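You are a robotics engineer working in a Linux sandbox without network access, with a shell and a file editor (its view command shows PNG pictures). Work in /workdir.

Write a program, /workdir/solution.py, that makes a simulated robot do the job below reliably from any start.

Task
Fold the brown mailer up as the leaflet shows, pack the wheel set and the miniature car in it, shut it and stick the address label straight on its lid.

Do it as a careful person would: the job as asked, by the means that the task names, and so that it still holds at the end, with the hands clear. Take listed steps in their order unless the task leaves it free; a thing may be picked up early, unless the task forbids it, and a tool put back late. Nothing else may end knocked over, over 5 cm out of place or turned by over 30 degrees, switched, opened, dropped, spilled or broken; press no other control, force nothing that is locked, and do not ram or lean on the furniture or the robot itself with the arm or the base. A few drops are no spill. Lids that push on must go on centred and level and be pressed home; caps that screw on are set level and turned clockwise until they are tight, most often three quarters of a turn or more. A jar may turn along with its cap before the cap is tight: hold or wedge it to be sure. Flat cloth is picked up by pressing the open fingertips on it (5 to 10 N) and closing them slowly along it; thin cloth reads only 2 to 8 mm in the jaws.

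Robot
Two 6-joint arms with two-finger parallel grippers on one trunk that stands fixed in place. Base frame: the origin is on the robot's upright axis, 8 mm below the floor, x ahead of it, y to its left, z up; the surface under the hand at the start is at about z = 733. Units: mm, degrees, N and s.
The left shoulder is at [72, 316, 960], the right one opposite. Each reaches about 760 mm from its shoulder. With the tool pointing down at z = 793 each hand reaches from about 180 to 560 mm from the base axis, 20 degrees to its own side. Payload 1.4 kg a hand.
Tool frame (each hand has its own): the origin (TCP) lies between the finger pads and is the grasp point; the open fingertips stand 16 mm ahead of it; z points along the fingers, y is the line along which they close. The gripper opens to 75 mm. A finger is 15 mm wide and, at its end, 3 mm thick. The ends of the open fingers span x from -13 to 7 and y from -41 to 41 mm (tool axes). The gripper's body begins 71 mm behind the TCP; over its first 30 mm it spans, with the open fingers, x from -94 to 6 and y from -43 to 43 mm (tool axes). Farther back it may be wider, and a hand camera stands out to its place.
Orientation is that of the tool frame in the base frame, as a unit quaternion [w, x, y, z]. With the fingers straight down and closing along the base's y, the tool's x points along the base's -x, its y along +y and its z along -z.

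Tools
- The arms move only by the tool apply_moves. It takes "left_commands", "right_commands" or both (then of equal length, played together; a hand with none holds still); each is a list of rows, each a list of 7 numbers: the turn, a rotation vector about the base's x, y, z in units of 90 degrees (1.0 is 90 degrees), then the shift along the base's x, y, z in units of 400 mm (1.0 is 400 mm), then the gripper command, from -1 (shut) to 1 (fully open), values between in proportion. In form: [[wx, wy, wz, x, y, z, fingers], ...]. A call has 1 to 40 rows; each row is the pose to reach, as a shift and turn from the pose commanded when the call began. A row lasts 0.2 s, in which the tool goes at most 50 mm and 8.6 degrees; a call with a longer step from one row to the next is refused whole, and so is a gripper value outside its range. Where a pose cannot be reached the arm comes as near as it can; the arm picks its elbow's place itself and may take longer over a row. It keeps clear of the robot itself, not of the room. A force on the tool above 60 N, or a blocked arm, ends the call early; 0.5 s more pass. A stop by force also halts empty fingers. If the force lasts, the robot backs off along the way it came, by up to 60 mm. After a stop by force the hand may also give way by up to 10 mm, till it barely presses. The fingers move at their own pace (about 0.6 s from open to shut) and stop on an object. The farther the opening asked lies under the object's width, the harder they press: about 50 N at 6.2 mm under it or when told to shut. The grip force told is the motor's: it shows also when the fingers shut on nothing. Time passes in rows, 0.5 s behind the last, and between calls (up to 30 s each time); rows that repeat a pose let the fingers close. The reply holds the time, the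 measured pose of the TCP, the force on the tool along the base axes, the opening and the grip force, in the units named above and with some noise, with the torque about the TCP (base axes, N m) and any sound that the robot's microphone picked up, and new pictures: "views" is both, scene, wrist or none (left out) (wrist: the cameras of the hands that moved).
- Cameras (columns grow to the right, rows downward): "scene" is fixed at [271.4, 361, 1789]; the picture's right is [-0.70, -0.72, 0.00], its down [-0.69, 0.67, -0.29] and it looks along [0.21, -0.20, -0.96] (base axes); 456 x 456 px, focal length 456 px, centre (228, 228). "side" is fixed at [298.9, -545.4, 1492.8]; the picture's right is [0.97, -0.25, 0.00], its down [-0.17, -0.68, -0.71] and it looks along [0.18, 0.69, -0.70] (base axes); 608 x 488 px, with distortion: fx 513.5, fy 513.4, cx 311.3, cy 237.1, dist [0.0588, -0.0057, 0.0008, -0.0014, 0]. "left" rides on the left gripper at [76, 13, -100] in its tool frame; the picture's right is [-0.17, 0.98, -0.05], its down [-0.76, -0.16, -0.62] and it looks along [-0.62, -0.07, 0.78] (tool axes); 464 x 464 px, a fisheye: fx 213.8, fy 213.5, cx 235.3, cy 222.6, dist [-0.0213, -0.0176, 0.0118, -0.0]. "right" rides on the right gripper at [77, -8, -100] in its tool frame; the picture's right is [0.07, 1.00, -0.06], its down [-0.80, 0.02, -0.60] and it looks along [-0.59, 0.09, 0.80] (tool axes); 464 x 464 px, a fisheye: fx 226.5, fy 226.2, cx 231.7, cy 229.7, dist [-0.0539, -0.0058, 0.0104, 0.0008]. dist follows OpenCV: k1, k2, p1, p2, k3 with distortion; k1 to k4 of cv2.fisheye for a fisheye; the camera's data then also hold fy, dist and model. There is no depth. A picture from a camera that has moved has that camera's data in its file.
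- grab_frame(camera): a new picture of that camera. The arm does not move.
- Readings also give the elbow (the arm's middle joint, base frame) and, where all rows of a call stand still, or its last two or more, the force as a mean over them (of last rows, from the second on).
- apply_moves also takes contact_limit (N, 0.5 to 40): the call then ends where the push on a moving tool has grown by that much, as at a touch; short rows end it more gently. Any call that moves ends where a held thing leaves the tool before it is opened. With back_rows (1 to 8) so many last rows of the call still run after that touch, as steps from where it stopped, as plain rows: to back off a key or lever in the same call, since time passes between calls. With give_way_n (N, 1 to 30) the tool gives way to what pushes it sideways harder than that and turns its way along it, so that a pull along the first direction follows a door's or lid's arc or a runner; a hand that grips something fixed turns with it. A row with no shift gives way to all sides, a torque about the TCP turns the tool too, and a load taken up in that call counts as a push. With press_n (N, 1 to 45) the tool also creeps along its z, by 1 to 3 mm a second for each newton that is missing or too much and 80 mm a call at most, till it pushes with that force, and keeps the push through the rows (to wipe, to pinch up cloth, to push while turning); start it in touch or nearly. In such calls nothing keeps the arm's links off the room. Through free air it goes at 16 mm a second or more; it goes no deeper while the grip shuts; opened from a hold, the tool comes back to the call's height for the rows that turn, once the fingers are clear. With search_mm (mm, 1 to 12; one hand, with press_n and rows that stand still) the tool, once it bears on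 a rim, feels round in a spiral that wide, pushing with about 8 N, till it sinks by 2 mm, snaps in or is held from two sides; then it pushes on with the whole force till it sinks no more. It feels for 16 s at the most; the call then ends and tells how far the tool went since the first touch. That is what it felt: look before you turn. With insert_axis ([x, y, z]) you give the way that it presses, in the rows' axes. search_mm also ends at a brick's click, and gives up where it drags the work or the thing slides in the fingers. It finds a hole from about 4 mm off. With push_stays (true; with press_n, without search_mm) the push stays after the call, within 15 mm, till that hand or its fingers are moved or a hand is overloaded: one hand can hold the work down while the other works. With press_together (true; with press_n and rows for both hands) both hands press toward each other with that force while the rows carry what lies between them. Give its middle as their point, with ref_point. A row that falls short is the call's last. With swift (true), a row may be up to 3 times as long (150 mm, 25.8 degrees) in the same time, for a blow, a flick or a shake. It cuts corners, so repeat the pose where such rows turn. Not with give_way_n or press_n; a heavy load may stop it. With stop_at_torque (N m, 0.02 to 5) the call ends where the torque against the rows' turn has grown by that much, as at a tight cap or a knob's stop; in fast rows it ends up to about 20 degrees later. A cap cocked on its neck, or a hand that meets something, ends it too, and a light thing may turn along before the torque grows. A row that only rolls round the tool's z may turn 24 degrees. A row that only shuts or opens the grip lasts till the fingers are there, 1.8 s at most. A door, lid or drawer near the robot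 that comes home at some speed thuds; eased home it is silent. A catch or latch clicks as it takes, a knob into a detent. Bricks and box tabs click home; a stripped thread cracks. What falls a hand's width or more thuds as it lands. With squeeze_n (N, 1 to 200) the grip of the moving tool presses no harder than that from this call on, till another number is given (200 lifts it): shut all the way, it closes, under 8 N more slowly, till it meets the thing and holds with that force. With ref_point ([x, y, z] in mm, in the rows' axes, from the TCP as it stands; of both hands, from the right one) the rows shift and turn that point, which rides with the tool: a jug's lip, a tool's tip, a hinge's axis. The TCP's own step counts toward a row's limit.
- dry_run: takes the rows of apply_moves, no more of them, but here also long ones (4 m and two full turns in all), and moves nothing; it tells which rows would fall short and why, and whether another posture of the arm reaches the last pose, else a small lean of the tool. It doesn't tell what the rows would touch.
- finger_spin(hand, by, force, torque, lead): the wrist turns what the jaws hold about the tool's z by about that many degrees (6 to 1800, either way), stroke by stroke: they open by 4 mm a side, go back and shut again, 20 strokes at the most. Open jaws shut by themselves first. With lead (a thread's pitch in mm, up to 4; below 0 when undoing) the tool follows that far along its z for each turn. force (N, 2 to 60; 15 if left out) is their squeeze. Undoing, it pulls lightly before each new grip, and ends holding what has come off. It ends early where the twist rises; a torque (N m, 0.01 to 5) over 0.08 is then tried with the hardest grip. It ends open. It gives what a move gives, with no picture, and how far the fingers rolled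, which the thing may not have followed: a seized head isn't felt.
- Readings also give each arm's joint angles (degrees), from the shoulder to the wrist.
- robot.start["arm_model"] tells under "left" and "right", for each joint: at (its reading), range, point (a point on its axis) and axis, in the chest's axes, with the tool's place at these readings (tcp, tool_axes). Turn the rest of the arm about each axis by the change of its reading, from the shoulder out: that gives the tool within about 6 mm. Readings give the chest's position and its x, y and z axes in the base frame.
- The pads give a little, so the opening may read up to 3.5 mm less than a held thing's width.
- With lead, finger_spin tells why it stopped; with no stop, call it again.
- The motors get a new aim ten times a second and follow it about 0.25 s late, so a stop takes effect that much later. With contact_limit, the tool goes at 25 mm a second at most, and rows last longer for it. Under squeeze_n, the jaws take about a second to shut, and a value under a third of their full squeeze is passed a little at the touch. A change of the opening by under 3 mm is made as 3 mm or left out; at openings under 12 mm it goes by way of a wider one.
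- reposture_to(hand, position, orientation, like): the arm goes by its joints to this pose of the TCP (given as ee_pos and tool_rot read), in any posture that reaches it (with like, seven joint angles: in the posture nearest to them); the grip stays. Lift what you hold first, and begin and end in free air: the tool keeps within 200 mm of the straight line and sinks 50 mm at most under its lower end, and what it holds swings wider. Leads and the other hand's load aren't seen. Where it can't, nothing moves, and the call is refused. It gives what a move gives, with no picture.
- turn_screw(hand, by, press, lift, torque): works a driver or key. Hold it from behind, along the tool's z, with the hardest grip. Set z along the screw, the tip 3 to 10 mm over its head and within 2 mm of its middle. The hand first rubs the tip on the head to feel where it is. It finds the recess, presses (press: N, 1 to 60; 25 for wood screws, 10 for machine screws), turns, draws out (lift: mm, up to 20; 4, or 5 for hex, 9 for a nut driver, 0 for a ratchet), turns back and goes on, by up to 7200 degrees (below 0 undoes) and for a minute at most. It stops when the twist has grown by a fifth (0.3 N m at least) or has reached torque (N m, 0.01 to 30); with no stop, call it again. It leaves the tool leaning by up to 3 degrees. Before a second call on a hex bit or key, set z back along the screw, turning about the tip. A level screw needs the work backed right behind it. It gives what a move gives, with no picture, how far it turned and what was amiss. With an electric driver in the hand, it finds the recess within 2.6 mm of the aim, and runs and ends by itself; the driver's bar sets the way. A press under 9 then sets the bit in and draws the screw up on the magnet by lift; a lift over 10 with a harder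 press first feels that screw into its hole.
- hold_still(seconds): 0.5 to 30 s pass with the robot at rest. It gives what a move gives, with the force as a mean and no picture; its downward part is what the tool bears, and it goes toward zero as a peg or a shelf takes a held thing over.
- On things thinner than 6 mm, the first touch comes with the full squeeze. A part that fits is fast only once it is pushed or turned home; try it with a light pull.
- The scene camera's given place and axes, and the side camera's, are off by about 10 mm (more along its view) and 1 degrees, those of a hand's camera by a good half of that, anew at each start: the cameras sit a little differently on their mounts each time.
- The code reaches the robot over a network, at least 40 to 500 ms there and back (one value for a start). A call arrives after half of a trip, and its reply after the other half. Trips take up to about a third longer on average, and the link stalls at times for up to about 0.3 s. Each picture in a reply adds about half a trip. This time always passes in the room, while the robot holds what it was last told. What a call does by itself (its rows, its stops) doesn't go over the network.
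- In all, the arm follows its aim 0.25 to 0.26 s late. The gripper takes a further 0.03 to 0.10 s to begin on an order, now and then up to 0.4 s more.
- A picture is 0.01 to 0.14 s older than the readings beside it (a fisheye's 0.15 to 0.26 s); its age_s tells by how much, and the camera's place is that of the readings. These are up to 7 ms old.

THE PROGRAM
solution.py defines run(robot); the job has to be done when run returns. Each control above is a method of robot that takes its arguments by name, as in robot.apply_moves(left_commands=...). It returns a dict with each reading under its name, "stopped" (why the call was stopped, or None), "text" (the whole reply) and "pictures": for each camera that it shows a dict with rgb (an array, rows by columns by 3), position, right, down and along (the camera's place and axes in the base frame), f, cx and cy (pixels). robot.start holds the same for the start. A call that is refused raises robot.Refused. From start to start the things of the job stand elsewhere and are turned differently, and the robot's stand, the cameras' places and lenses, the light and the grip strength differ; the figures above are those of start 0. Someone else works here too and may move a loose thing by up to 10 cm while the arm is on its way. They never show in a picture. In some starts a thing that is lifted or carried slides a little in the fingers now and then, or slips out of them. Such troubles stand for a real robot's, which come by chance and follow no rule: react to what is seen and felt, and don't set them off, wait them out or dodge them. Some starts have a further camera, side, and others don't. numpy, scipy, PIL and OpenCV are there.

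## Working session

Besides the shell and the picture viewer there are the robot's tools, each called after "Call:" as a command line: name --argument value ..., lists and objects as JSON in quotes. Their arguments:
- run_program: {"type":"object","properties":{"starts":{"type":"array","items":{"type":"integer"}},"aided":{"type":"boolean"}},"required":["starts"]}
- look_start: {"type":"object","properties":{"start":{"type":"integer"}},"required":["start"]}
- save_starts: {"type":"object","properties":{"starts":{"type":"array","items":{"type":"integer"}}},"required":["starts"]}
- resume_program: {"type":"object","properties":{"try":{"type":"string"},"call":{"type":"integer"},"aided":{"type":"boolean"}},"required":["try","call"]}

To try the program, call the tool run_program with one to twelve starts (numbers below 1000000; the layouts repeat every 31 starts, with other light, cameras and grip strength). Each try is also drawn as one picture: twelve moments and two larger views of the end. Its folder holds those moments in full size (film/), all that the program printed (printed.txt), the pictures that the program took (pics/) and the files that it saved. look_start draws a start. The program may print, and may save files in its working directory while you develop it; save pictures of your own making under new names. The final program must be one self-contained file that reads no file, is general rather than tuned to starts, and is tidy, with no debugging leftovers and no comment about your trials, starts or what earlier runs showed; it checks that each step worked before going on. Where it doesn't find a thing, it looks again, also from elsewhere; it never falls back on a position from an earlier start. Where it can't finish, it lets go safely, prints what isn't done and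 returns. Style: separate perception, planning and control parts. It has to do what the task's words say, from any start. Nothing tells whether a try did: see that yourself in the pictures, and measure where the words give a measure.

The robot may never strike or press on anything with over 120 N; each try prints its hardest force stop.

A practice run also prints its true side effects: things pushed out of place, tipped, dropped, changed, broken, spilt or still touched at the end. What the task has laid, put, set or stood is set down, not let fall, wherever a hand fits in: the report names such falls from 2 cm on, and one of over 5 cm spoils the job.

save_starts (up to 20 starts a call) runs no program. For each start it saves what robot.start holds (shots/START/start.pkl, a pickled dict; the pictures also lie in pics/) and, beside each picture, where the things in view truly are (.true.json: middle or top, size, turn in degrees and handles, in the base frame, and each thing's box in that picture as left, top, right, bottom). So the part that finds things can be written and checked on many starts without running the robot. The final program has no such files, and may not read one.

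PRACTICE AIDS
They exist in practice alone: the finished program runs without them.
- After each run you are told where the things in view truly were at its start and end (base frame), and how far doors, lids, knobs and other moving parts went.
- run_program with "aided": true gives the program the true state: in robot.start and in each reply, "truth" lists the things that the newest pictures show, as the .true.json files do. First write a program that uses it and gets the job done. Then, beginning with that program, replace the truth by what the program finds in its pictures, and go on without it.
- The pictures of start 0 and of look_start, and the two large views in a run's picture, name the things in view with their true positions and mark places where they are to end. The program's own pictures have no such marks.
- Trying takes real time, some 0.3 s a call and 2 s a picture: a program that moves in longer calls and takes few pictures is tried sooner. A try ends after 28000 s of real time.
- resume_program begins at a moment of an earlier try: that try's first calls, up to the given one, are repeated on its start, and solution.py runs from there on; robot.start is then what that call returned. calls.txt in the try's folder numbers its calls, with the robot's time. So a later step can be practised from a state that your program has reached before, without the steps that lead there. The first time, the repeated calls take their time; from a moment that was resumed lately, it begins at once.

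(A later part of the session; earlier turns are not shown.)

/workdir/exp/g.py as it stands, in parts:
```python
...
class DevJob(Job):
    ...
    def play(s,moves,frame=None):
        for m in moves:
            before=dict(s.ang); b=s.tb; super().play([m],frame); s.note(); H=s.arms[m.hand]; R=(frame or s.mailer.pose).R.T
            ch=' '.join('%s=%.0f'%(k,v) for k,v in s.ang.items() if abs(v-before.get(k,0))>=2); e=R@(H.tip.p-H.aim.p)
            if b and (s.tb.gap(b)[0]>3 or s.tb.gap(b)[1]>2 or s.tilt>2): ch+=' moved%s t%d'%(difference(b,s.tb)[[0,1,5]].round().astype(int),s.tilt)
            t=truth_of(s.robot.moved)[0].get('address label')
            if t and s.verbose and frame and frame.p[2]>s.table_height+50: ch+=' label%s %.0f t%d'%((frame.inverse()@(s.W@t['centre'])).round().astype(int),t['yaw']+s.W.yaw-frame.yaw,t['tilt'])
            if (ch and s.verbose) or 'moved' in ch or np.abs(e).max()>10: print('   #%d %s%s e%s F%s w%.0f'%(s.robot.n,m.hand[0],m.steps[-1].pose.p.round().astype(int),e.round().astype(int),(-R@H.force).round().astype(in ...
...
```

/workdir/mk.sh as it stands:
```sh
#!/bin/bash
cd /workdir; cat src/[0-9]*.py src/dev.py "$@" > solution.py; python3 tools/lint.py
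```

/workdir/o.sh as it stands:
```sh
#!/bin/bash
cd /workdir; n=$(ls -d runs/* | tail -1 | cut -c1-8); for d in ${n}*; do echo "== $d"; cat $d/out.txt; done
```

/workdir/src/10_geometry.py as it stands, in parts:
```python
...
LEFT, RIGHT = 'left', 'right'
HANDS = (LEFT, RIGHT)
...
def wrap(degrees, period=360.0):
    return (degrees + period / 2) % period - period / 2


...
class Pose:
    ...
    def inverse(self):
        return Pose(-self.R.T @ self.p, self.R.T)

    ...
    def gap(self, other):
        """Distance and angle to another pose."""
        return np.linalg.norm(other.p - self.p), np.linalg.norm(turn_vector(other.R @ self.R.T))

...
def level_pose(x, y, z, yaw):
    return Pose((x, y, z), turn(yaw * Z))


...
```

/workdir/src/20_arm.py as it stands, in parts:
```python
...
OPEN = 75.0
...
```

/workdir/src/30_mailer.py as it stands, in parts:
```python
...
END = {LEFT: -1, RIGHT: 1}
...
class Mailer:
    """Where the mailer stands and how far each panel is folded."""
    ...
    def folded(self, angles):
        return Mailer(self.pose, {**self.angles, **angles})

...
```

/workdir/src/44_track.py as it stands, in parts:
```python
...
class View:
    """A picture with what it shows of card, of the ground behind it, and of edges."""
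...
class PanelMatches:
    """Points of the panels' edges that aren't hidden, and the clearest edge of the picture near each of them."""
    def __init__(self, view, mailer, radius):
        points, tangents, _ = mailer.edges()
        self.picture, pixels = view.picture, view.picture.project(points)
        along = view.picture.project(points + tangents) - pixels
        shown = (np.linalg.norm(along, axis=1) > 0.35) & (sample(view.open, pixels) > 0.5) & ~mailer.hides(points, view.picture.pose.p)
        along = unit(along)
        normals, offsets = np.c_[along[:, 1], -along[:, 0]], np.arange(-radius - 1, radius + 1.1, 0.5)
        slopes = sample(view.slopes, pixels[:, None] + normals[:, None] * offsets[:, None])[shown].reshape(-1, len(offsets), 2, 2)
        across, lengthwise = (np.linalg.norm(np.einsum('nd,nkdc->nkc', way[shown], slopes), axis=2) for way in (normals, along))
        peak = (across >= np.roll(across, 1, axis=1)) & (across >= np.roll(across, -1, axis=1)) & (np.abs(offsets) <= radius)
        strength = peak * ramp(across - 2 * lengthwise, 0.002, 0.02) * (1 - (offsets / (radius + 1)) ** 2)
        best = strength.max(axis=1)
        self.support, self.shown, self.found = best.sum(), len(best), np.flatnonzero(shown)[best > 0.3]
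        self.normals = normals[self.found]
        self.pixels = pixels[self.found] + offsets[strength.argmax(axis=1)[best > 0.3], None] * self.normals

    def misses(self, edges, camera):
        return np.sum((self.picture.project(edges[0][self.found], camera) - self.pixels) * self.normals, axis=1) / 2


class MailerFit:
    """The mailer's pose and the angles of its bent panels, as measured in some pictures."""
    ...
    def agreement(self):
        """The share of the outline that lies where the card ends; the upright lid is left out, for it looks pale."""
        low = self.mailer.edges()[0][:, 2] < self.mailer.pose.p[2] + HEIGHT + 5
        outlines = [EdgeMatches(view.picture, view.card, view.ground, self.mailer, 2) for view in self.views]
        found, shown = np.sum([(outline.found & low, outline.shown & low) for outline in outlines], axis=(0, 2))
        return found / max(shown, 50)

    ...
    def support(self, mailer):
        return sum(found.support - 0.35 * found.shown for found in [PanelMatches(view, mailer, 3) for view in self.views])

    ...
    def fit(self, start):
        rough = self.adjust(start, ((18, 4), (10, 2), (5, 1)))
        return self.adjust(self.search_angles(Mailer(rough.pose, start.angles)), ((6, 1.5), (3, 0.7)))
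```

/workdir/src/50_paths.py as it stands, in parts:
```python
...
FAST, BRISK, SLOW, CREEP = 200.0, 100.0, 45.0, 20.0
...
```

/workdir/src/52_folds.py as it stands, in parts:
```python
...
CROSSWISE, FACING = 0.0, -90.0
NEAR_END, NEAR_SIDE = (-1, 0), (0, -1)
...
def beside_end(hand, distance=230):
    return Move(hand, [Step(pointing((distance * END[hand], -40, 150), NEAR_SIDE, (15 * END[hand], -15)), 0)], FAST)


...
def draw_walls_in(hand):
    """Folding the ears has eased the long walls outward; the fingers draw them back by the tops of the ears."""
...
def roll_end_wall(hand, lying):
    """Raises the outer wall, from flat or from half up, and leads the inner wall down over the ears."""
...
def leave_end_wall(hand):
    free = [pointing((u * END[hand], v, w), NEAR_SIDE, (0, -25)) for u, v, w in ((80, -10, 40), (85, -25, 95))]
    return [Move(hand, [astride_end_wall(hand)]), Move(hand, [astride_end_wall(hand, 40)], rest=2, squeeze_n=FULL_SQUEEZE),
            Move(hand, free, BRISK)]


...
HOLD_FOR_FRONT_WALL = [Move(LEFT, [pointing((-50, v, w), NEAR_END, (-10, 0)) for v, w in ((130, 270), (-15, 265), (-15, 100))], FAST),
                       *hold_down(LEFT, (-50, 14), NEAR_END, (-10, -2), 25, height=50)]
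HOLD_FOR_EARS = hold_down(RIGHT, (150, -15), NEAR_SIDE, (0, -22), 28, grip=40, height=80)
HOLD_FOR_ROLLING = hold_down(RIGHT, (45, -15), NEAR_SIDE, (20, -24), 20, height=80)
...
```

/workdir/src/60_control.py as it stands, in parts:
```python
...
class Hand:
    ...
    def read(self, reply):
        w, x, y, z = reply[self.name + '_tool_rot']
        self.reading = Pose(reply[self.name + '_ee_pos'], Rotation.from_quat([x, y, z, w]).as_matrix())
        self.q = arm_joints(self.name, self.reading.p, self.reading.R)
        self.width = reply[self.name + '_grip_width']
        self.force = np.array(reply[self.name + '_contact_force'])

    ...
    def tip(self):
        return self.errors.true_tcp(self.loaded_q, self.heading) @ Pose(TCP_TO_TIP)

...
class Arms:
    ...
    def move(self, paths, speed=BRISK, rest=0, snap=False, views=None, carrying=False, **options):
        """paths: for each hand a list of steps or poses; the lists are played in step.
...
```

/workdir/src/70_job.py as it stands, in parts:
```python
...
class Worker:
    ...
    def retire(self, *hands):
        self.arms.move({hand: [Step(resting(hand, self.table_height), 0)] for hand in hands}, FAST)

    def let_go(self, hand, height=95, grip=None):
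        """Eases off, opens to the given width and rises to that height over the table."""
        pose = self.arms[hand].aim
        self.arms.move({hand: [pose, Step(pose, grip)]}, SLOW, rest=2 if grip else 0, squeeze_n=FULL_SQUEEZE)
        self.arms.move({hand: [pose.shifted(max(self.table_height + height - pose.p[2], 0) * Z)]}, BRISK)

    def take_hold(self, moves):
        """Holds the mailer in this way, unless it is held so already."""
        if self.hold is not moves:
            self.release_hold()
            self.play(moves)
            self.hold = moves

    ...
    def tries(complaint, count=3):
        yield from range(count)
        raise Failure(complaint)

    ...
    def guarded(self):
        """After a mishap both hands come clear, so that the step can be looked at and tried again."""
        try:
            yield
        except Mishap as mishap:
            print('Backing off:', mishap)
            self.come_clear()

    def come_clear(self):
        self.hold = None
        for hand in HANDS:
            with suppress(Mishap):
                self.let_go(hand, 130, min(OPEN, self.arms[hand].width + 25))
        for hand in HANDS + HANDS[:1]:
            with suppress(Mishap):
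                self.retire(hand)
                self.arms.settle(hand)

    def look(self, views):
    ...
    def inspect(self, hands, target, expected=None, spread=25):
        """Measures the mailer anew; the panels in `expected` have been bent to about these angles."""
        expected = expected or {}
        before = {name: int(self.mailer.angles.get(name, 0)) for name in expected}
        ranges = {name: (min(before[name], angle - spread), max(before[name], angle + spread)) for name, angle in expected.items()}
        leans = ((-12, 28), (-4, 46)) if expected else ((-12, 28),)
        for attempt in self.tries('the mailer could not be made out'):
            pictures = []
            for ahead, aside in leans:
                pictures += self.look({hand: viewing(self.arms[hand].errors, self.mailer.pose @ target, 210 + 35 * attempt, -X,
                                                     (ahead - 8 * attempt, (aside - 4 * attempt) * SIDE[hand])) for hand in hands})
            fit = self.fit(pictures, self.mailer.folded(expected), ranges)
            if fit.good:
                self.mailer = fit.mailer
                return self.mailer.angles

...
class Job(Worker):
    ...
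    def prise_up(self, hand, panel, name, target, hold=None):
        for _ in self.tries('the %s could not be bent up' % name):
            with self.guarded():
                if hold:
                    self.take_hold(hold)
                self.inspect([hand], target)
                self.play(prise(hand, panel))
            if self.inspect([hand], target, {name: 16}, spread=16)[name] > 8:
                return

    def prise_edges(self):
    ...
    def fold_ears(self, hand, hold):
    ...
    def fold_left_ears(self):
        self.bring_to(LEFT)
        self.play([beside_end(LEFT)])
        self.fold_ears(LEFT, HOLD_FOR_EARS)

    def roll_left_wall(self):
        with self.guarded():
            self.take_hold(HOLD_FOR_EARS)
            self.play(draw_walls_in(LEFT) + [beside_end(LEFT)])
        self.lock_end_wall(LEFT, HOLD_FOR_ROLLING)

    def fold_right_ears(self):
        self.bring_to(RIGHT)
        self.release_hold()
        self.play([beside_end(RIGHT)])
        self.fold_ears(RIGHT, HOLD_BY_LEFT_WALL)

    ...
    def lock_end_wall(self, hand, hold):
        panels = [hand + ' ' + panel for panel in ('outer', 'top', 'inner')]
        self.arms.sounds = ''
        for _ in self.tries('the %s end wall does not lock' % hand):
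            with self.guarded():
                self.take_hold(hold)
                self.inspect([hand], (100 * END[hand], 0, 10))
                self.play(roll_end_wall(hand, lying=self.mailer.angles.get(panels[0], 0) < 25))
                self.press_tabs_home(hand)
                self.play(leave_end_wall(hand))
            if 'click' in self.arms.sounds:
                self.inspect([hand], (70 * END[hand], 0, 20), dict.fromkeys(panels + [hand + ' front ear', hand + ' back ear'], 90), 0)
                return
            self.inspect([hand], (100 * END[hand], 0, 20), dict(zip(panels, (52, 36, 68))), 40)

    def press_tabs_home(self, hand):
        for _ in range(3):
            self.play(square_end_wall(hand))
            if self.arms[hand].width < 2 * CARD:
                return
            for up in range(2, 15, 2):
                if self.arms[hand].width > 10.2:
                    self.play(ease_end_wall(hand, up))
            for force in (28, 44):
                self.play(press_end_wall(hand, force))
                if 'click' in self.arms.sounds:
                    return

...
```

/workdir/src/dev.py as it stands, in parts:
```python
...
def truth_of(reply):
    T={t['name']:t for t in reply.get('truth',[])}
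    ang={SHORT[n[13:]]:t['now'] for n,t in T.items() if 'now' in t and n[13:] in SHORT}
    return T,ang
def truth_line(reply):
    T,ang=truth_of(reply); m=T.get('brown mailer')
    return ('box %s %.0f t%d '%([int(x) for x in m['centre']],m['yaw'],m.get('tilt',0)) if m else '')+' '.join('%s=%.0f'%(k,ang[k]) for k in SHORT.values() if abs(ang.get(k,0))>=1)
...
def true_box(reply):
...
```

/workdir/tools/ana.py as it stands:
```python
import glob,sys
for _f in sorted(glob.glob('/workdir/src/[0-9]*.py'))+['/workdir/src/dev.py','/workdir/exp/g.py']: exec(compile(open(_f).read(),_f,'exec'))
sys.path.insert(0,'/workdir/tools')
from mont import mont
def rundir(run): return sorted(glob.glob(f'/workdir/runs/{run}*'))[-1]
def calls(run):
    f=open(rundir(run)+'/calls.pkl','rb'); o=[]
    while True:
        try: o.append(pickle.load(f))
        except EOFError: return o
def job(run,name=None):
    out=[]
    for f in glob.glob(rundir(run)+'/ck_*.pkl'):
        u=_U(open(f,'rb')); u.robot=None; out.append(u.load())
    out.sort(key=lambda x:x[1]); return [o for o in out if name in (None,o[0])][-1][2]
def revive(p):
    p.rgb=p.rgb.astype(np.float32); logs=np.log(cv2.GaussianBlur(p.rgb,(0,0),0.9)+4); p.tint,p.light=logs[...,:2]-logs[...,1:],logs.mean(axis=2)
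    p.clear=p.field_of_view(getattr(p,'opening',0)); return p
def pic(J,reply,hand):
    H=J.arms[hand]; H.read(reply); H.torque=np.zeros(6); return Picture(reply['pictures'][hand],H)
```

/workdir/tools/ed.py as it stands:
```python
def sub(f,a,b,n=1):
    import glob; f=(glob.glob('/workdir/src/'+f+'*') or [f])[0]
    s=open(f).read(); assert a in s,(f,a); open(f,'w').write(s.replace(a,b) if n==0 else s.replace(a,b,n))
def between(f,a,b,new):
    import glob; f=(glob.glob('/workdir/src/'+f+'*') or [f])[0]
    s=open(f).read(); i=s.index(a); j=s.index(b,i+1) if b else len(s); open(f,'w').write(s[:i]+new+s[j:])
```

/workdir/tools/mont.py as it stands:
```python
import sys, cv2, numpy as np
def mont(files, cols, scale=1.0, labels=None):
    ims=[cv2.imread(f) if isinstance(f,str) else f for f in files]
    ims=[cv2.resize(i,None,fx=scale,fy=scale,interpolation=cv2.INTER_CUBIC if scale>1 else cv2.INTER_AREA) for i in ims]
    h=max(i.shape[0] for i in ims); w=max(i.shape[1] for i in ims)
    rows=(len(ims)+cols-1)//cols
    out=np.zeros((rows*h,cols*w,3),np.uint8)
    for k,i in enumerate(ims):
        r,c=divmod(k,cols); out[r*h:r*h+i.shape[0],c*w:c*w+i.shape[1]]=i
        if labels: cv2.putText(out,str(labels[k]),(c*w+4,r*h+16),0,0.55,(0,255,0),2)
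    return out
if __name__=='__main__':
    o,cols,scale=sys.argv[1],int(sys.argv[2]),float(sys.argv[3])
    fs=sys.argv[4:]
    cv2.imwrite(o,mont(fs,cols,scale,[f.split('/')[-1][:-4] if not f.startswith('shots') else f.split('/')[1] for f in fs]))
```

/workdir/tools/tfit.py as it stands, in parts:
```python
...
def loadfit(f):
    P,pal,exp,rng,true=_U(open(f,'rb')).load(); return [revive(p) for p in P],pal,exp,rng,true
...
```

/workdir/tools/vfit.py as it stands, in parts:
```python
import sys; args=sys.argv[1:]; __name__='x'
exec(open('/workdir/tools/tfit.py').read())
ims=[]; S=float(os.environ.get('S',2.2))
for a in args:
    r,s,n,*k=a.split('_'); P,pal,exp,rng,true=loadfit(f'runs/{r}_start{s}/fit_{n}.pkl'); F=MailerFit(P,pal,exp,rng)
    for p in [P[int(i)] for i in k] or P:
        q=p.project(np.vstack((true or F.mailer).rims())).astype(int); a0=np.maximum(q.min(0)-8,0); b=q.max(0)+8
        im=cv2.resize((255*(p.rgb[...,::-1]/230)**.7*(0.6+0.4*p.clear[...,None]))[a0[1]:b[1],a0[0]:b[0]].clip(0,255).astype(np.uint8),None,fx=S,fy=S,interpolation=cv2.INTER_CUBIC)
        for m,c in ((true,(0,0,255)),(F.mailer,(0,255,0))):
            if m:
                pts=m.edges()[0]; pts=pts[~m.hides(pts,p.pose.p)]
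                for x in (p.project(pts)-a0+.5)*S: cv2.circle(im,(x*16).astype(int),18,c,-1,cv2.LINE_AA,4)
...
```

```bash
cd /workdir && cat > /tmp/p.py <<'E'
exec(open('/workdir/tools/ed.py').read())
between('70_',"        self.fold_ears(LEFT, HOLD_FOR_EARS)","    def fold_right_ears",'''        self.fold_ears(LEFT, HOLD_FOR_EARS)
        self.take_hold(HOLD_FOR_EARS)
        self.play(draw_walls_in(LEFT) + [beside_end(LEFT)])

    def roll_left_wall(self):
        self.lock_end_wall(LEFT, HOLD_FOR_ROLLING)

''')
between('70_',"        self.arms.sounds = ''","    def press_tabs_home",'''        for _ in self.tries('the %s end wall does not lock' % hand, 4):
            if self.mailer.angles.get(panels[0], 0) > 80:
                return
            self.arms.sounds = ''
            with self.guarded():
                self.take_hold(hold)
                self.inspect([hand], (100 * END[hand], 0, 10))
                self.play(roll_end_wall(hand, lying=self.mailer.angles.get(panels[0], 0) < 25))
                self.press_tabs_home(hand)
                self.play(leave_end_wall(hand))
            if 'click' in self.arms.sounds:
                self.mailer = self.mailer.folded(dict.fromkeys(panels + [hand + ' front ear', hand + ' back ear'], 90))
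                self.inspect([hand], (70 * END[hand], 0, 20))
            else:
                self.inspect([hand], (100 * END[hand], 0, 20), dict(zip(panels, (52, 36, 68))), 20)

''')
sub('70_',"""        for _ in self.tries('the %s could not be bent up' % name):
            with""","""        for _ in self.tries('the %s could not be bent up' % name, 4):
            if self.mailer.angles.get(name, 0) > 8:
                return
            with""")
sub('70_',"""            if self.inspect([hand], target, {name: 16}, spread=16)[name] > 8:
                return
""","""            self.inspect([hand], target, {name: 16}, spread=16)
""")
E
python3 /tmp/p.py; ./mk.sh exp/g.py
```

```text
(no output)
```

Call:
run_program --starts '[0,16]' --aided true

```text
start 0: the program ran to its end; ended at 585 s after 204 calls; force stops 0; side effects: swap box right side is still touched; swap box right inner is still touched; picture: runs/075_start0/film.png
truly, at the start (base frame, mm): brown mailer middle [445.0, 130.0, 734.0], turned 115.0 degrees; wheel set middle [459.0, 433.0, 742.0], turned 173.0 degrees; brown mailer inside top [441.0, 128.0, 736.0], turned 115.0 degrees; miniature car middle [298.0, 484.0, 743.0], turned -175.0 degrees; address label middle [509.0, -213.0, 808.0], turned -112.0 degrees; brown mailer tuck flap middle [220.0, 25.0, 734.0], turned to -0.0 degrees (shut 90.0, open 0.0); brown mailer left lid wing middle [334.0, -32.0, 734.0], turned to 0.0 degrees (shut 90.0, open 0.0); brown mailer lid middle [292.0, 59.0, 734.0], turned to -0.0 degrees (shut 90.0, open 0.0); brown mailer back wall middle [368.0, 94.0, 734.0], turned to -0.0 degrees (shut 90.0, open 0.0); brown mailer left back ear middle [415.0, -4.0, 734.0], turned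 to 0.0 degrees (shut 90.0, open 0.0); brown mailer right lid wing middle [250.0, 150.0, 734.0], turned to 0.0 degrees (shut 90.0, open 0.0); brown mailer right back ear middle [323.0, 193.0, 734.0], turned to 0.0 degrees (shut 90.0, open 0.0); brown mailer left outer wall middle [495.0, 21.0, 734.0], turned to -0.0 degrees (shut 90.0, open 0.0); brown mailer left wall top middle [510.0, -10.0, 734.0], turned to 0.0 degrees (shut 90.0, open 0.0); brown mailer left inner wall middle [525.0, -41.0, 734.0], turned to 0.0 degrees (shut 90.0, open 0.0); brown mailer right outer wall middle [394.0, 239.0, 734.0], turned to -0.0 degrees (shut 90.0, open 0.0)
truly, at the end (base frame, mm): brown mailer middle [403.0, 115.0, 734.0], turned -90.0 degrees; wheel set middle [488.0, 462.0, 742.0], turned -158.0 degrees; brown mailer inside top [407.0, 115.0, 736.0], turned -90.0 degrees; miniature car middle [298.0, 484.0, 743.0], turned -175.0 degrees; address label middle [509.0, -213.0, 808.0], turned -112.0 degrees; brown mailer right wall top middle [404.0, -40.0, 734.0], turned to -0.1 degrees (shut 90.0, open 0.0); brown mailer right outer wall middle [404.0, -5.0, 734.0], turned to -0.0 degrees (shut 90.0, open 0.0); brown mailer right inner wall middle [404.0, -75.0, 734.0], turned to 0.1 degrees (shut 90.0, open 0.0); brown mailer right front ear middle [331.0, 10.0, 761.0], turned to -34.8 degrees (shut 90.0, open 0.0); brown mailer right back ear middle [474.0, 8.0, 761.0], turned to -22.8 degrees (shut 90.0, open 0.0); brown mailer right lid wing middle [488.0, 15.0, 845.0], turned to 0.1 degrees (shut 90.0, open 0.0); brown mailer front wall middle [344.0, 114.0, 765.0], turned to 79.5 degrees (shut 90.0, open 0.0); brown mailer left inner wall middle [402.0, 302.0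, 743.0], turned to 16.3 degrees (shut 90.0, open 0.0); brown mailer left lid wing middle [486.0, 215.0, 845.0], turned to 0.1 degrees (shut 90.0, open 0.0); brown mailer back wall middle [464.0, 115.0, 765.0], turned to 75.1 degrees (shut 90.0, open 0.0); brown mailer left wall top middle [402.0, 269.0, 734.0], turned to 0.6 degrees (shut 90.0, open 0.0)
truly, parts that move: brown mailer tuck flap turns from 90 (shut) to 0 (open) degrees: -0 at the start, -57.3 to 45.8 on the way, -14.7 at the end; brown mailer left lid wing turns from 90 (shut) to 0 (open) degrees: 0 at the start, 0 to 0.1 on the way, 0.1 at the end; brown mailer lid turns from 90 (shut) to 0 (open) degrees: -0 at the start, -5.7 to 4.1 on the way, -1.1 at the end; brown mailer back wall turns from 90 (shut) to 0 (open) degrees: -0 at the start, -0 to 152 on the way, 75.1 at the end; brown mailer left back ear turns from 90 (shut) to 0 (open) degrees: 0 at the start, -47.7 to 170.1 on the way, 99.5 at the end; brown mailer right lid wing turns from 90 (shut) to 0 (open) degrees: 0 at the start, 0 to 0.1 on the way, 0.1 at the end; brown mailer right back ear turns from 90 (shut) to 0 (open) degrees: 0 at the start, -47.7 to 0 on the way, -22.8 at the end; brown mailer left outer wall turns from 90 (shut) to 0 (open) degrees: -0 at the start, -0.1 to 0.2 on the way, 0 at the end

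start 16: the program ran to its end; ended at 564 s after 209 calls; force stops 1, the hardest at 131 N; side effects: none; picture: runs/075_start16/film.png
truly, at the start (base frame, mm): brown mailer middle [341.0, -96.0, 727.0], turned -107.0 degrees; wheel set middle [421.0, 283.0, 734.0], turned -32.0 degrees; brown mailer inside top [345.0, -97.0, 728.0], turned -107.0 degrees; miniature car middle [472.0, 126.0, 736.0], turned -130.0 degrees; address label middle [402.0, -372.0, 800.0], turned -72.0 degrees; brown mailer right outer wall middle [306.0, -211.0, 727.0], turned to -0.0 degrees (shut 90.0, open 0.0); brown mailer right wall top middle [296.0, -244.0, 727.0], turned to 0.0 degrees (shut 90.0, open 0.0); brown mailer right back ear middle [390.0, -224.0, 727.0], turned to 0.0 degrees (shut 90.0, open 0.0); brown mailer right inner wall middle [286.0, -277.0, 727.0], turned to 0.0 degrees (shut 90.0, open 0.0); brown mailer left front ear middle [292.0, 32.0, 727.0], turned to -0.0 degrees (shut 90.0, open 0.0); brown mailer left inner wall middle [395.0, 85.0, 727.0], turned to 0.0 degrees (shut 90.0, open 0.0); brown mailer left wall top middle [385.0, 53.0, 727.0], turned to 0.0 degrees (shut 90.0, open 0.0); brown mailer left outer wall middle [375.0, 19.0, 727.0], turned to -0.0 degrees (shut 90.0, open 0.0); brown mailer right front ear middle [230.0, -176.0, 727.0], turned to -0.0 degrees (shut 90.0, open 0.0); brown mailer back wall middle [422.0, -120.0, 727.0], turned to -0.0 degrees (shut 90.0, open 0.0); label feeder middle [443.0, -358.0, 763.0], turned -72.0 degrees
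truly, at the end (base frame, mm): brown mailer middle [-198.0, 356.0, 91.0], turned 164.0 degrees; wheel set middle [668.0, 266.0, 734.0], turned -2.0 degrees; miniature car middle [581.0, 348.0, 736.0], turned -175.0 degrees; address label middle [402.0, -372.0, 800.0], turned -72.0 degrees; crate cover middle [213.0, 845.0, 804.0], its own corners [[-93.0, 592.0, 806.0], [399.0, 507.0, 804.0], [519.0, 1095.0, 804.0], [27.0, 1180.0, 804.0]], 100% lying open
truly, parts that move: brown mailer right outer wall turns from 90 (shut) to 0 (open) degrees: -0 at the start, -1.8 to 0.5 on the way, -1.2 at the end; brown mailer right wall top turns from 90 (shut) to 0 (open) degrees: 0 at the start, 0 to 0.2 on the way, 0.2 at the end; brown mailer right back ear turns from 90 (shut) to 0 (open) degrees: 0 at the start, -50.3 to 0.3 on the way, -21.9 at the end; brown mailer right inner wall turns from 90 (shut) to 0 (open) degrees: 0 at the start, 0 to 0.2 on the way, 0.2 at the end; brown mailer left front ear turns from 90 (shut) to 0 (open) degrees: -0 at the start, -0 to -0 on the way, -0 at the end; brown mailer left inner wall turns from 90 (shut) to 0 (open) degrees: 0 at the start, -0.1 to 0 on the way, -0.1 at the end; brown mailer left wall top turns from 90 (shut) to 0 (open) degrees: 0 at the start, -0.1 to 0.1 on the way, -0.1 at the end; brown mailer left outer wall turns from 90 (shut) to 0 (open) degrees: -0 at the start, -1.1 to 0.2 on the way, -1.1 at the end
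```

```bash
cd /workdir; ./o.sh | cut -c1-170
```

```text
== runs/075_start0
calibration 14 21
blank [438.3 134.  737.2] 115 off [-6.5  3.9  2.9] 0.4
table [178.4 549.1 737.2] 12 468.0 feeder [ 538.3 -228. ] -114 stations 400,80,10:3 400,120,-90:3 400,120,-90:15 420,100,-80:5 400,100,-90:3
== checkpoint survey call 20 t=60
 #22 wheel [450. 438.] 172 [74. 49.] err [-0.7  1.1] -1
 #32 wheel [479. 469.] 23 [75. 48.] err [-0.7  2.7] 1
 #38 fit 0.86 [ 3  0 -1]
 #47 fit 0.81 [ 1 -3 -1]
 #55 fit 0.84 [-1  4 -2]
calibration 20 69
blank [412.5  76.5 736.9] 13 off [-6.5  4.5  2.6] 0.4
== checkpoint slide_blank call 80 t=250
 #93 fit 0.95 [2 1 0] flap=15(14)
 #106 fit 0.87 [-1  1  0] F=11(14)
== checkpoint prise_edges call 106 t=304
 #133 fit 0.73 [0 0 0] B=89(88) flap=-10(-14) lbe=-22(-22) rbe=-22(-22)
== checkpoint fold_back_wall call 134 t=392
 #147 fit 0.87 [-1 -1 -1] F=90(90) lfe=-36(-35) rfe=-34(-35)
== checkpoint fold_front_wall call 147 t=425
 #174 fit 0.91 [0 1 0] lI=18(16)
 #188 fit 0.85 [0 0 0] lbe=96(100)
File "solution.py", line 2069, in fold_left_ears | File "solution.py", line 2056, in fold_ears | File "solution.py", line 1732, in tries | <run_path>.Failure: the left ea
== runs/075_start16
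calibration 14 20
blank [335.4 -96.  729.5] -107 off [-5.4 -0.4  2.9] 0.3
table [306.2 435.1 729.5] -9 488.0 feeder [ 435.4 -358. ] -69 stations 420,20,10:1 440,80,-90:1 440,80,-90:2 440,0,-90:0 440,160,-80:5
== checkpoint survey call 20 t=60
 #22 wheel [412. 284.] 148 [79. 52.] err [-1.3  1.3] -0
 #32 wheel [658. 268.] 177 [86. 52.] err [-2.9  0.9] -1
 #34 minia [468. 128.] 47 [75. 30.] err [2.8 1.9] -3
 #44 minia [575. 351.] 2 [80. 29.] err [2.1 1.8] -3
 #58 fit 0.78 [2 3 0]
 #66 fit 0.64 [ 0 -2  1]
 #70 fit 0.99 [-1  2  0]
 #74 fit 0.35 [  2 -15   5]
calibration 20 70
blank [431.   15.4 727.7] 0 off [-6.  -0.2  1. ] 0.2
== checkpoint slide_blank call 99 t=292
   #106 l[  0 245   3] e[-5 -6 -4] F[  0  -4 -28] w62  moved[-1 -3  0] t0
 #112 fit 0.94 [1 0 0] flap=15(14)
   #118 r[-45 -82   6] e[-1  4  1] F[ 0  1 -4] w70  moved[1 5 0] t0
 #125 fit 0.97 [1 2 0] F=10(13)
== checkpoint prise_edges call 125 t=347
 #152 fit 0.94 [0 0 0] B=89(89) flap=-11(-16) lbe=-24(-24) rbe=-23(-24)
== checkpoint fold_back_wall call 153 t=419
   #161 r[ 45 -22  31] e[ 14 -10  -1] F[ 1  6 -4] w0 F=60 moved[-2 30 16] t0
Backing off: the right hand did not get to its place
 #171 fit 0.88 [-3  4  0] F=9(25)
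#175 left hand out of reach, approached as far as the arm can: row 4 (row 4: the arm would meet the robot's body; s
Backing off: a hand could not reach its place
 #186 fit 0.81 [-1  2  0] F=23(25)
   #190 l[-50  14   3] e[-10   0 -12] F[ 1  0 -6] w0  moved[-22  -1  -3] t39
   #191 r[  45 -132   40] e[ 0 -1  1] F[ 1  2 -1] w0  moved[0 0 0] t38
   #192 r[  45 -112    4] e[1 1 1] F[0 1 0] w0  moved[0 0 0] t38
   #193 r[ 45 -22  31] e[17 -9 13] F[-1 10 -9] w0 rfe=36 F=42 moved[ 2  7 10] t34
#194 stopped in row 4 (right hand): the force on the tool passed its limit at 131 N (the readings are from after th
Backing off: stopped in row 4 (right hand): the force on the tool passed its limit at 131 N (the readings are from after the stop); the commanded pose is now the measured
#198 heard: thud
#199 heard: thud
 #205 fit 0.01 [-669 -175 -178] F=68(42) lfe=-17(-0) rfe=-20(36)
 #207 fit 0.09 [-411   65 -143] F=115(42) lfe=-26(-0) rfe=-26(36)
 #209 fit 0.01 [-402   -3 -174] F=19(42) lfe=-26(-0) rfe=-51(36)
File "solution.py", line 2034, in fold_front_wall | File "solution.py", line 1777, in inspect | File "solution.py", line 1732, in tries | <run_path>.Failure: the mailer c
```

```bash
cd /workdir && ls runs/075_start0/*.pkl | tail -5 | tr '\n' ' '; S=1.8 python3 tools/vfit.py 075_0_188; grep -n "^16[0-9]\|^17[0-9]\|^18[0-9]" runs/075_start16/calls.txt | cut -c1-60 | head -3; ls runs/075_start16/film
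```

```text
runs/075_start0/fit_174.pkl runs/075_start0/fit_188.pkl runs/075_start0/fit_196.pkl runs/075_start0/fit_204.pkl runs/075_start0/survey.pkl 160:160 432.7 s apply_moves
161:161 436.6 s apply_moves
162:162 442.9 s apply_moves
00_0s.png
01_24s.png
02_50s.png
03_82s.png
04_105s.png
05_136s.png
06_184s.png
07_231s.png
08_291s.png
09_362s.png
10_452s.png
11_564s.png
```

View /tmp/m.png

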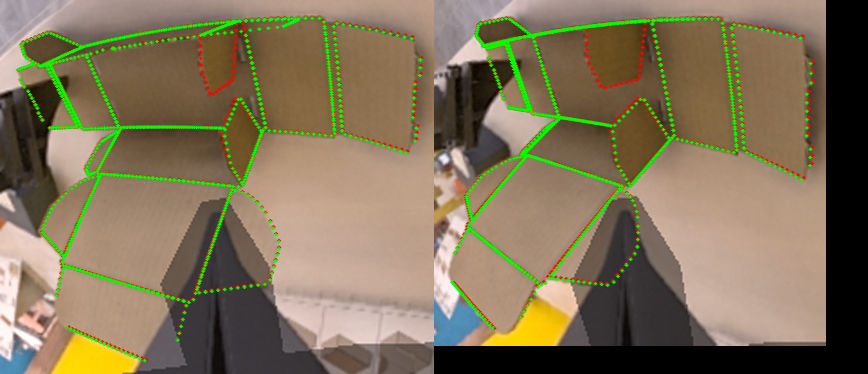

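```bash
cd /workdir && cat > /tmp/p.py <<'E'
exec(open('/workdir/tools/ed.py').read())
between('44_',"        self.support, self.shown","    def misses",'''        self.found = np.flatnonzero(shown)[best > 0.3]
        self.normals = normals[self.found]
        self.pixels = pixels[self.found] + offsets[strength.argmax(axis=1)[best > 0.3], None] * self.normals
        distinct = np.unique(self.pixels // 5 @ (1000, 1), return_index=True)[1]
        self.support = best[best > 0.3][distinct].sum() - 0.5 * np.sum(1 - best)

''')
sub('44_',"sum(found.support - 0.35 * found.shown for found in [PanelMatches(view, mailer, 3) for view in self.views])","sum(PanelMatches(view, mailer, 3).support for view in self.views)")
sub('70_',"((-12, 28), (-4, 46)) if expected else ((-12, 28),)","((-18, 28), (4, 46)) if expected else ((-15, 28),)")
E
python3 /tmp/p.py; time python3 tools/tfit.py 07 068
```

```text
068_4_207  55/100 [ 0.7  0.1 -0.1] lI=87(70)
071_4_207  79/100 [-0.9  0.3 -0.9] lI=71(96)
071_4_287  77/100 [ 0.5 -0.3  0.4] rI=74(107)
074_7_163  84/100 [ 1.  -0.7  0. ] B=78(87)
075_0_055  83/100 [-0.8  3.6 -1.6]
075_0_158  87/100 [ 0.5 -0.4 -0.2] B=73(87)
075_16_074 BAD 35/100 [  2.  -14.9   5.4]
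104 rms [1.2 1.8 0.6] t 1.0 ratio [35.3 69.1 89.7]
real	0m59.209s
user	1m48.358s
sys	0m0.803s
```

```bash
cd /workdir && cat > tools/tc.py <<'E'
exec(open('/workdir/tools/ana.py').read())
C=calls(sys.argv[1]); a,b=map(int,sys.argv[2:4]); J=job(sys.argv[1]); off=int(os.environ.get('OFF',0)); last=''
for n in range(a,b+1):
    name,kw,r=C[n-off]
    if 'left_ee_pos' not in r: continue
    T,ang=truth_of(r); box=J.W@true_box(r) if 'brown mailer' in T else box; s=''
    for h in HANDS:
        H=J.arms[h]; H.read(r); H.torque*=0
        if h+'_commands' in kw or os.environ.get('BOTH'): s+=' %s%s F%s w%.0f'%(h[0].upper() if h+'_commands' in kw else h[0],(box.inverse()@H.tip.p).round().astype(int),(-box.R.T@H.force).round().astype(int),H.width)
    t=truth_line(r).split(); print(n,s,*[x for x in t if x not in last]); last=t
E
BOTH=1 python3 tools/tc.py 075_start16 156 166; python3 tools/tc.py 075_start16 174 190; python3 -c "
exec(open('/workdir/tools/ana.py').read())
C=calls('075_start16'); print([l for l in C[175][2]['text'].split('\n') if 'reach' in l]); print(C[194][2]['stopped'])"
```

```text
156  L[-49  14  53] F[-3  2  0] w0 r[ -31 -250  169] F[ 0 -1  0] w0 box [440, 22, 727] -2 t0 B=89 F=13 flap=-16 lbe=-24
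157  L[-49  15  12] F[-1  0  0] w0 r[ -31 -250  169] F[-1  0  0] w0 rbe=-24
158  L[-56  17  -3] F[  0   0 -27] w0 r[ -31 -250  169] F[-1  1  0] w0 B=88
159  l[-55  18  -3] F[  0   1 -27] w0 R[  45 -130   40] F[ 5  0 -1] w0
160  l[-55  17  -3] F[  1   0 -27] w0 R[  45 -110    5] F[ 0  1 -1] w0
161  l[-56  14  -3] F[ -1   0 -27] w0 R[ 41 -73  29] F[ 2  6 -4] w0 [439, 52, 14 B=87 F=60
162  l[-56  13  -3] F[  0  -1 -28] w0 R[  38 -102   -2] F[  1   8 -12] w0 [430, 67, 22 B=86 F=24
163  L[-47  11   3] F[-1 -1 -5] w25 r[  37 -102   -2] F[  0   7 -12] w0 [428, 65, 24
164  L[-40  -6 128] F[-2  3  0] w25 r[  37 -102   -2] F[  1   9 -12] w0 flap=-16
165  l[-32 -56 129] F[-1  0  1] w25 R[  28 -125   12] F[0 1 1] w25 [399, 108, 25 B=84 F=25
166  l[-33 -57 129] F[-1  0  0] w25 R[  32 -126  126] F[ 5 -1  1] w25 109,
174  L[-52  19  11] F[ 0 -1 -1] w0 box [357, 166, 727] 7 t0 B=76 F=25 lbe=-24 rbe=-22
175  L[-53  19   2] F[ -2   0 -12] w0
176  L[-53  28   2] F[  0  -2 -14] w25 [356, 162, 8
177  L[-65  36 118] F[0 0 1] w25 [354, flap=-17
178  R[   6 -405  165] F[ 1 -2  0] w25
179  R[   6 -405  165] F[1 0 0] w25
180  L[-165  273  237] F[2 4 2] w0 [327, 209, -12 B=74
181 
182  R[  54 -713  249] F[-1  0  0] w0
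183 
184  L[-150  269  247] F[1 0 1] w0
185  R[  39 -242  201] F[ 0  0 -1] w0 F=25
186  R[  80 -291  164] F[2 0 0] w0
187  L[-50 -14 100] F[ 0  0 -1] w0
188  L[-50  17  54] F[ 1  1 -2] w0
189  L[-50  15  11] F[ 2 -1 -1] w0 rbe=-22
190  L[-42  16 -25] F[ 1  0 -6] w0 [305, 213, 741] -15 t39 lO=-1
["left hand out of reach, approached as far as the arm can: row 4 (row 4: the arm would meet the robot's body; short by 8.0 mm and 1.0 degrees)"]
stopped in row 4 (right hand): the force on the tool passed its limit at 131 N (the readings are from after the stop); the commanded pose is now the measured one
```

```bash
cd /workdir && cat > /tmp/p.py <<'E'
exec(open('/workdir/tools/ed.py').read())
sub('52_',"(-50, 14), NEAR_END, (-10, -2), 25, height=50)","(-50, 14), NEAR_END, (-12, -2), 45, height=50)")
between('70_',"    def come_clear(self):","        for hand in HANDS + HANDS[:1]:",'''    def come_clear(self):
        """Both hands stop pushing where they are, open, rise (over the lid, if it is in their way home) and retire."""
        self.hold = None
        lid_in_the_way = self.mailer and abs(wrap(self.mailer.pose.yaw - FACING)) > 40
        with suppress(Mishap):
            self.arms.move({hand: [self.arms[hand].tip] for hand in HANDS}, SLOW)
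        for hand in HANDS:
            with suppress(Mishap):
                self.let_go(hand, 260 if lid_in_the_way else 130, min(OPEN, self.arms[hand].width + 25))
''')
E
python3 /tmp/p.py; ./mk.sh exp/g.py
```

```text
(no output)
```

Call:
resume_program --try "075_start16" --call 153 --aided true

```text
start 16: the program ran to its end; ended at 676 s after 91 calls; force stops 0; side effects: swap box is still touched; picture: runs/076_start16/film.png
truly, at the start (base frame, mm): brown mailer middle [341.0, -96.0, 727.0], turned -107.0 degrees; wheel set middle [421.0, 283.0, 734.0], turned -32.0 degrees; brown mailer inside top [345.0, -97.0, 728.0], turned -107.0 degrees; miniature car middle [472.0, 126.0, 736.0], turned -130.0 degrees; address label middle [402.0, -372.0, 800.0], turned -72.0 degrees; brown mailer right outer wall middle [306.0, -211.0, 727.0], turned to -0.0 degrees (shut 90.0, open 0.0); brown mailer right wall top middle [296.0, -244.0, 727.0], turned to 0.0 degrees (shut 90.0, open 0.0); brown mailer right back ear middle [390.0, -224.0, 727.0], turned to 0.0 degrees (shut 90.0, open 0.0); brown mailer right inner wall middle [286.0, -277.0, 727.0], turned to 0.0 degrees (shut 90.0, open 0.0); brown mailer left front ear middle [292.0, 32.0, 727.0], turned to -0.0 degrees (shut 90.0, open 0.0); brown mailer left inner wall middle [395.0, 85.0, 727.0], turned to 0.0 degrees (shut 90.0, open 0.0); brown mailer left wall top middle [385.0, 53.0, 727.0], turned to 0.0 degrees (shut 90.0, open 0.0); brown mailer left outer wall middle [375.0, 19.0, 727.0], turned to -0.0 degrees (shut 90.0, open 0.0); brown mailer right front ear middle [230.0, -176.0, 727.0], turned to -0.0 degrees (shut 90.0, open 0.0); brown mailer back wall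 middle [422.0, -120.0, 727.0], turned to -0.0 degrees (shut 90.0, open 0.0); label feeder middle [443.0, -358.0, 763.0], turned -72.0 degrees
truly, at the end (base frame, mm): brown mailer middle [443.0, 78.0, 727.0], turned -91.0 degrees; wheel set middle [668.0, 266.0, 734.0], turned -2.0 degrees; brown mailer inside top [447.0, 78.0, 728.0], turned -91.0 degrees; miniature car middle [581.0, 348.0, 736.0], turned -175.0 degrees; address label middle [402.0, -372.0, 800.0], turned -72.0 degrees; brown mailer front wall middle [389.0, 79.0, 758.0], turned to 88.0 degrees (shut 90.0, open 0.0); brown mailer right front ear middle [382.0, -29.0, 757.0], turned to -14.5 degrees (shut 90.0, open 0.0); brown mailer right outer wall middle [442.0, -42.0, 727.0], turned to 0.0 degrees (shut 90.0, open 0.0); brown mailer back wall middle [498.0, 78.0, 758.0], turned to 88.0 degrees (shut 90.0, open 0.0); brown mailer right back ear middle [506.0, -29.0, 756.0], turned to -24.0 degrees (shut 90.0, open 0.0); brown mailer right wall top middle [442.0, -76.0, 727.0], turned to -0.0 degrees (shut 90.0, open 0.0); brown mailer left inner wall middle [444.0, 160.0, 760.0], turned to 95.8 degrees (shut 90.0, open 0.0); brown mailer right lid wing middle [500.0, -22.0, 842.0], turned to 0.1 degrees (shut 90.0, open 0.0); brown mailer left front ear middle [413.0, 164.0, 758.0], turned to 89.5 degrees (shut 90.0, open 0.0); brown mailer lid middle [502.0, 78.0, 842.0], turned to -0.9 degrees (shut 90.0, open 0.0); brown mailer right inner wall middle [441.0, -111.0, 727.0], turned to 0.0 degrees (shut 90.0, open 0.0)
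truly, parts that move: brown mailer right outer wall turns from 90 (shut) to 0 (open) degrees: -0 at the start, -0 to 0.3 on the way, 0 at the end; brown mailer right wall top turns from 90 (shut) to 0 (open) degrees: 0 at the start, -0.1 to 0 on the way, -0 at the end; brown mailer right back ear turns from 90 (shut) to 0 (open) degrees: 0 at the start, -50.3 to 0.3 on the way, -24 at the end; brown mailer right inner wall turns from 90 (shut) to 0 (open) degrees: 0 at the start, 0 to 0.1 on the way, 0 at the end; brown mailer left front ear turns from 90 (shut) to 0 (open) degrees: -0 at the start, -31.9 to 172 on the way, 89.5 at the end; brown mailer left inner wall turns from 90 (shut) to 0 (open) degrees: 0 at the start, 0 to 133.8 on the way, 95.8 at the end; brown mailer left wall top turns from 90 (shut) to 0 (open) degrees: 0 at the start, 0 to 84.8 on the way, 83.5 at the end; brown mailer left outer wall turns from 90 (shut) to 0 (open) degrees: -0 at the start, -0.1 to 90.9 on the way, 89.6 at the end
```

```bash
cd /workdir; ./o.sh | cut -c1-170
```

```text
== runs/076_start16
resumed fold_back_wall 075_start16 0.30
 #166 fit 0.97 [-2 -1  0] F=86(86) lfe=-18(-15) rfe=-16(-15)
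== checkpoint fold_front_wall call 166 t=453
 #193 fit 0.70 [ 0 -1  0] lI=17(16)
 #207 fit 0.55 [-1 -1  0] lbe=95(98) lfe=100(101)
== checkpoint fold_left_ears call 213 t=583
 #219 fit 0.62 [-1  0  0]
#238 heard: click, click
 #242 fit 0.47 [ 0 -1  0]
 #243 fit 0.37 [-1 -1  0]
 #244 fit 0.37 [-1 -2  0]
File "solution.py", line 2105, in lock_end_wall | File "solution.py", line 1783, in inspect | File "solution.py", line 1734, in tries | <run_path>.Failure: the mailer cou
```

```bash
cd /workdir && python3 tools/tfit.py show 076_16_242 076_16_207 075_16_074
```

```text
(no output)
```

View /tmp/m.png

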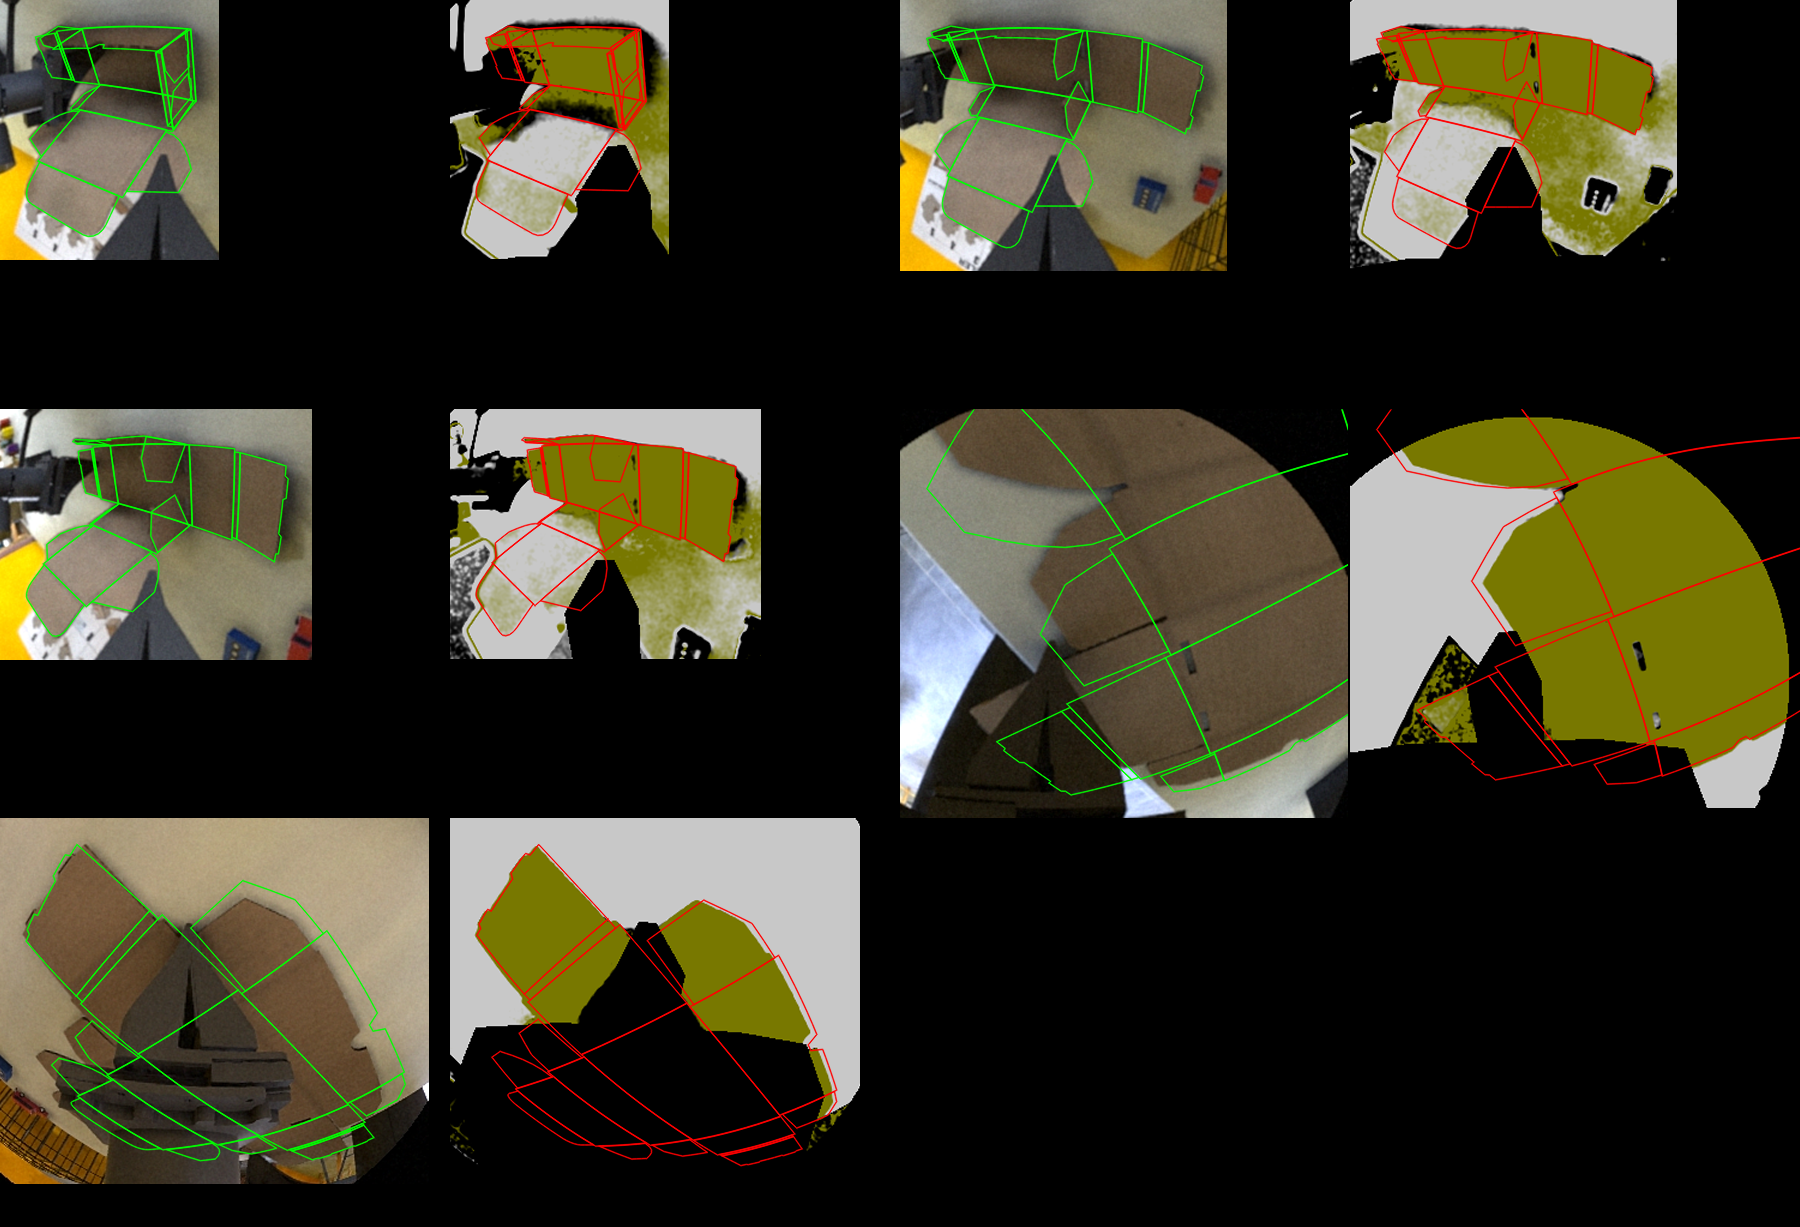

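```bash
cd /workdir && cat > /tmp/e.py <<'E'
import sys; __name__='x'
exec(open('/workdir/tools/tfit.py').read()); __name__='__main__'
def meas(F,m):
    F.mailer=m; pm=[PanelMatches(v,m,2) for v in F.views]
    return F.agreement(), sum(len(p.found) for p in pm)/sum(p.shown for p in pm), sum(p.total for p in pm)/sum(p.shown for p in pm)
def two(f):
    P,pal,exp,rng,true=loadfit(f)
    if not true or true.pose.gap(exp.pose)[0]>50: return []
    F=MailerFit.__new__(MailerFit); F.views=[View(p,pal[p.hand]) for p in P]; F.expected=exp; F.ranges=rng
    m=F.fit(exp); out=[]; F.ranges={}
    for dd in ((0,0,0),(50,0,0),(0,40,0),(0,0,25),(-30,-30,10)):
        g=F.fit(Mailer(m.pose@level_pose(*dd[:2],0,dd[2]),m.angles)); d=true.pose.gap(g.pose); out.append((d[0]<5 and d[1]<3,dd==(0,0,0),*meas(F,g)))
    return out
import multiprocessing as mp; cv2.setNumThreads(1)
R=np.array(sum(mp.Pool(2).map(two,sorted(glob.glob('runs/07*/fit_*.pkl'))),[]))*100
for k in (2,3,4): print('right',np.percentile(R[(R[:,0]>0)&(R[:,1]>0),k],(0,2,5,20,50)),'wrong',np.percentile(R[R[:,0]==0,k],(50,80,95,99,100)),(R[:,0]==0).sum(),len(R))
E
sed -i 's/^        self.found = np.flatnonzero(shown)\[best > 0.3\]/        self.shown, self.total = len(best), best.sum()\n&/' src/44_track.py; time python3 /tmp/e.py
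```

```text
right [36.8 45.8 68.8 80.8 91.6] wrong [23.4 44.5 64.6 76.  87.6] 194 535
right [54.9 63.8 63.9 68.2 74.1] wrong [29.5 43.9 52.7 67.9 74.5] 194 535
right [44.  50.8 53.7 56.4 62.1] wrong [23.4 37.3 44.8 59.1 65.4] 194 535
real	0m52.238s
user	1m39.832s
sys	0m0.559s
```

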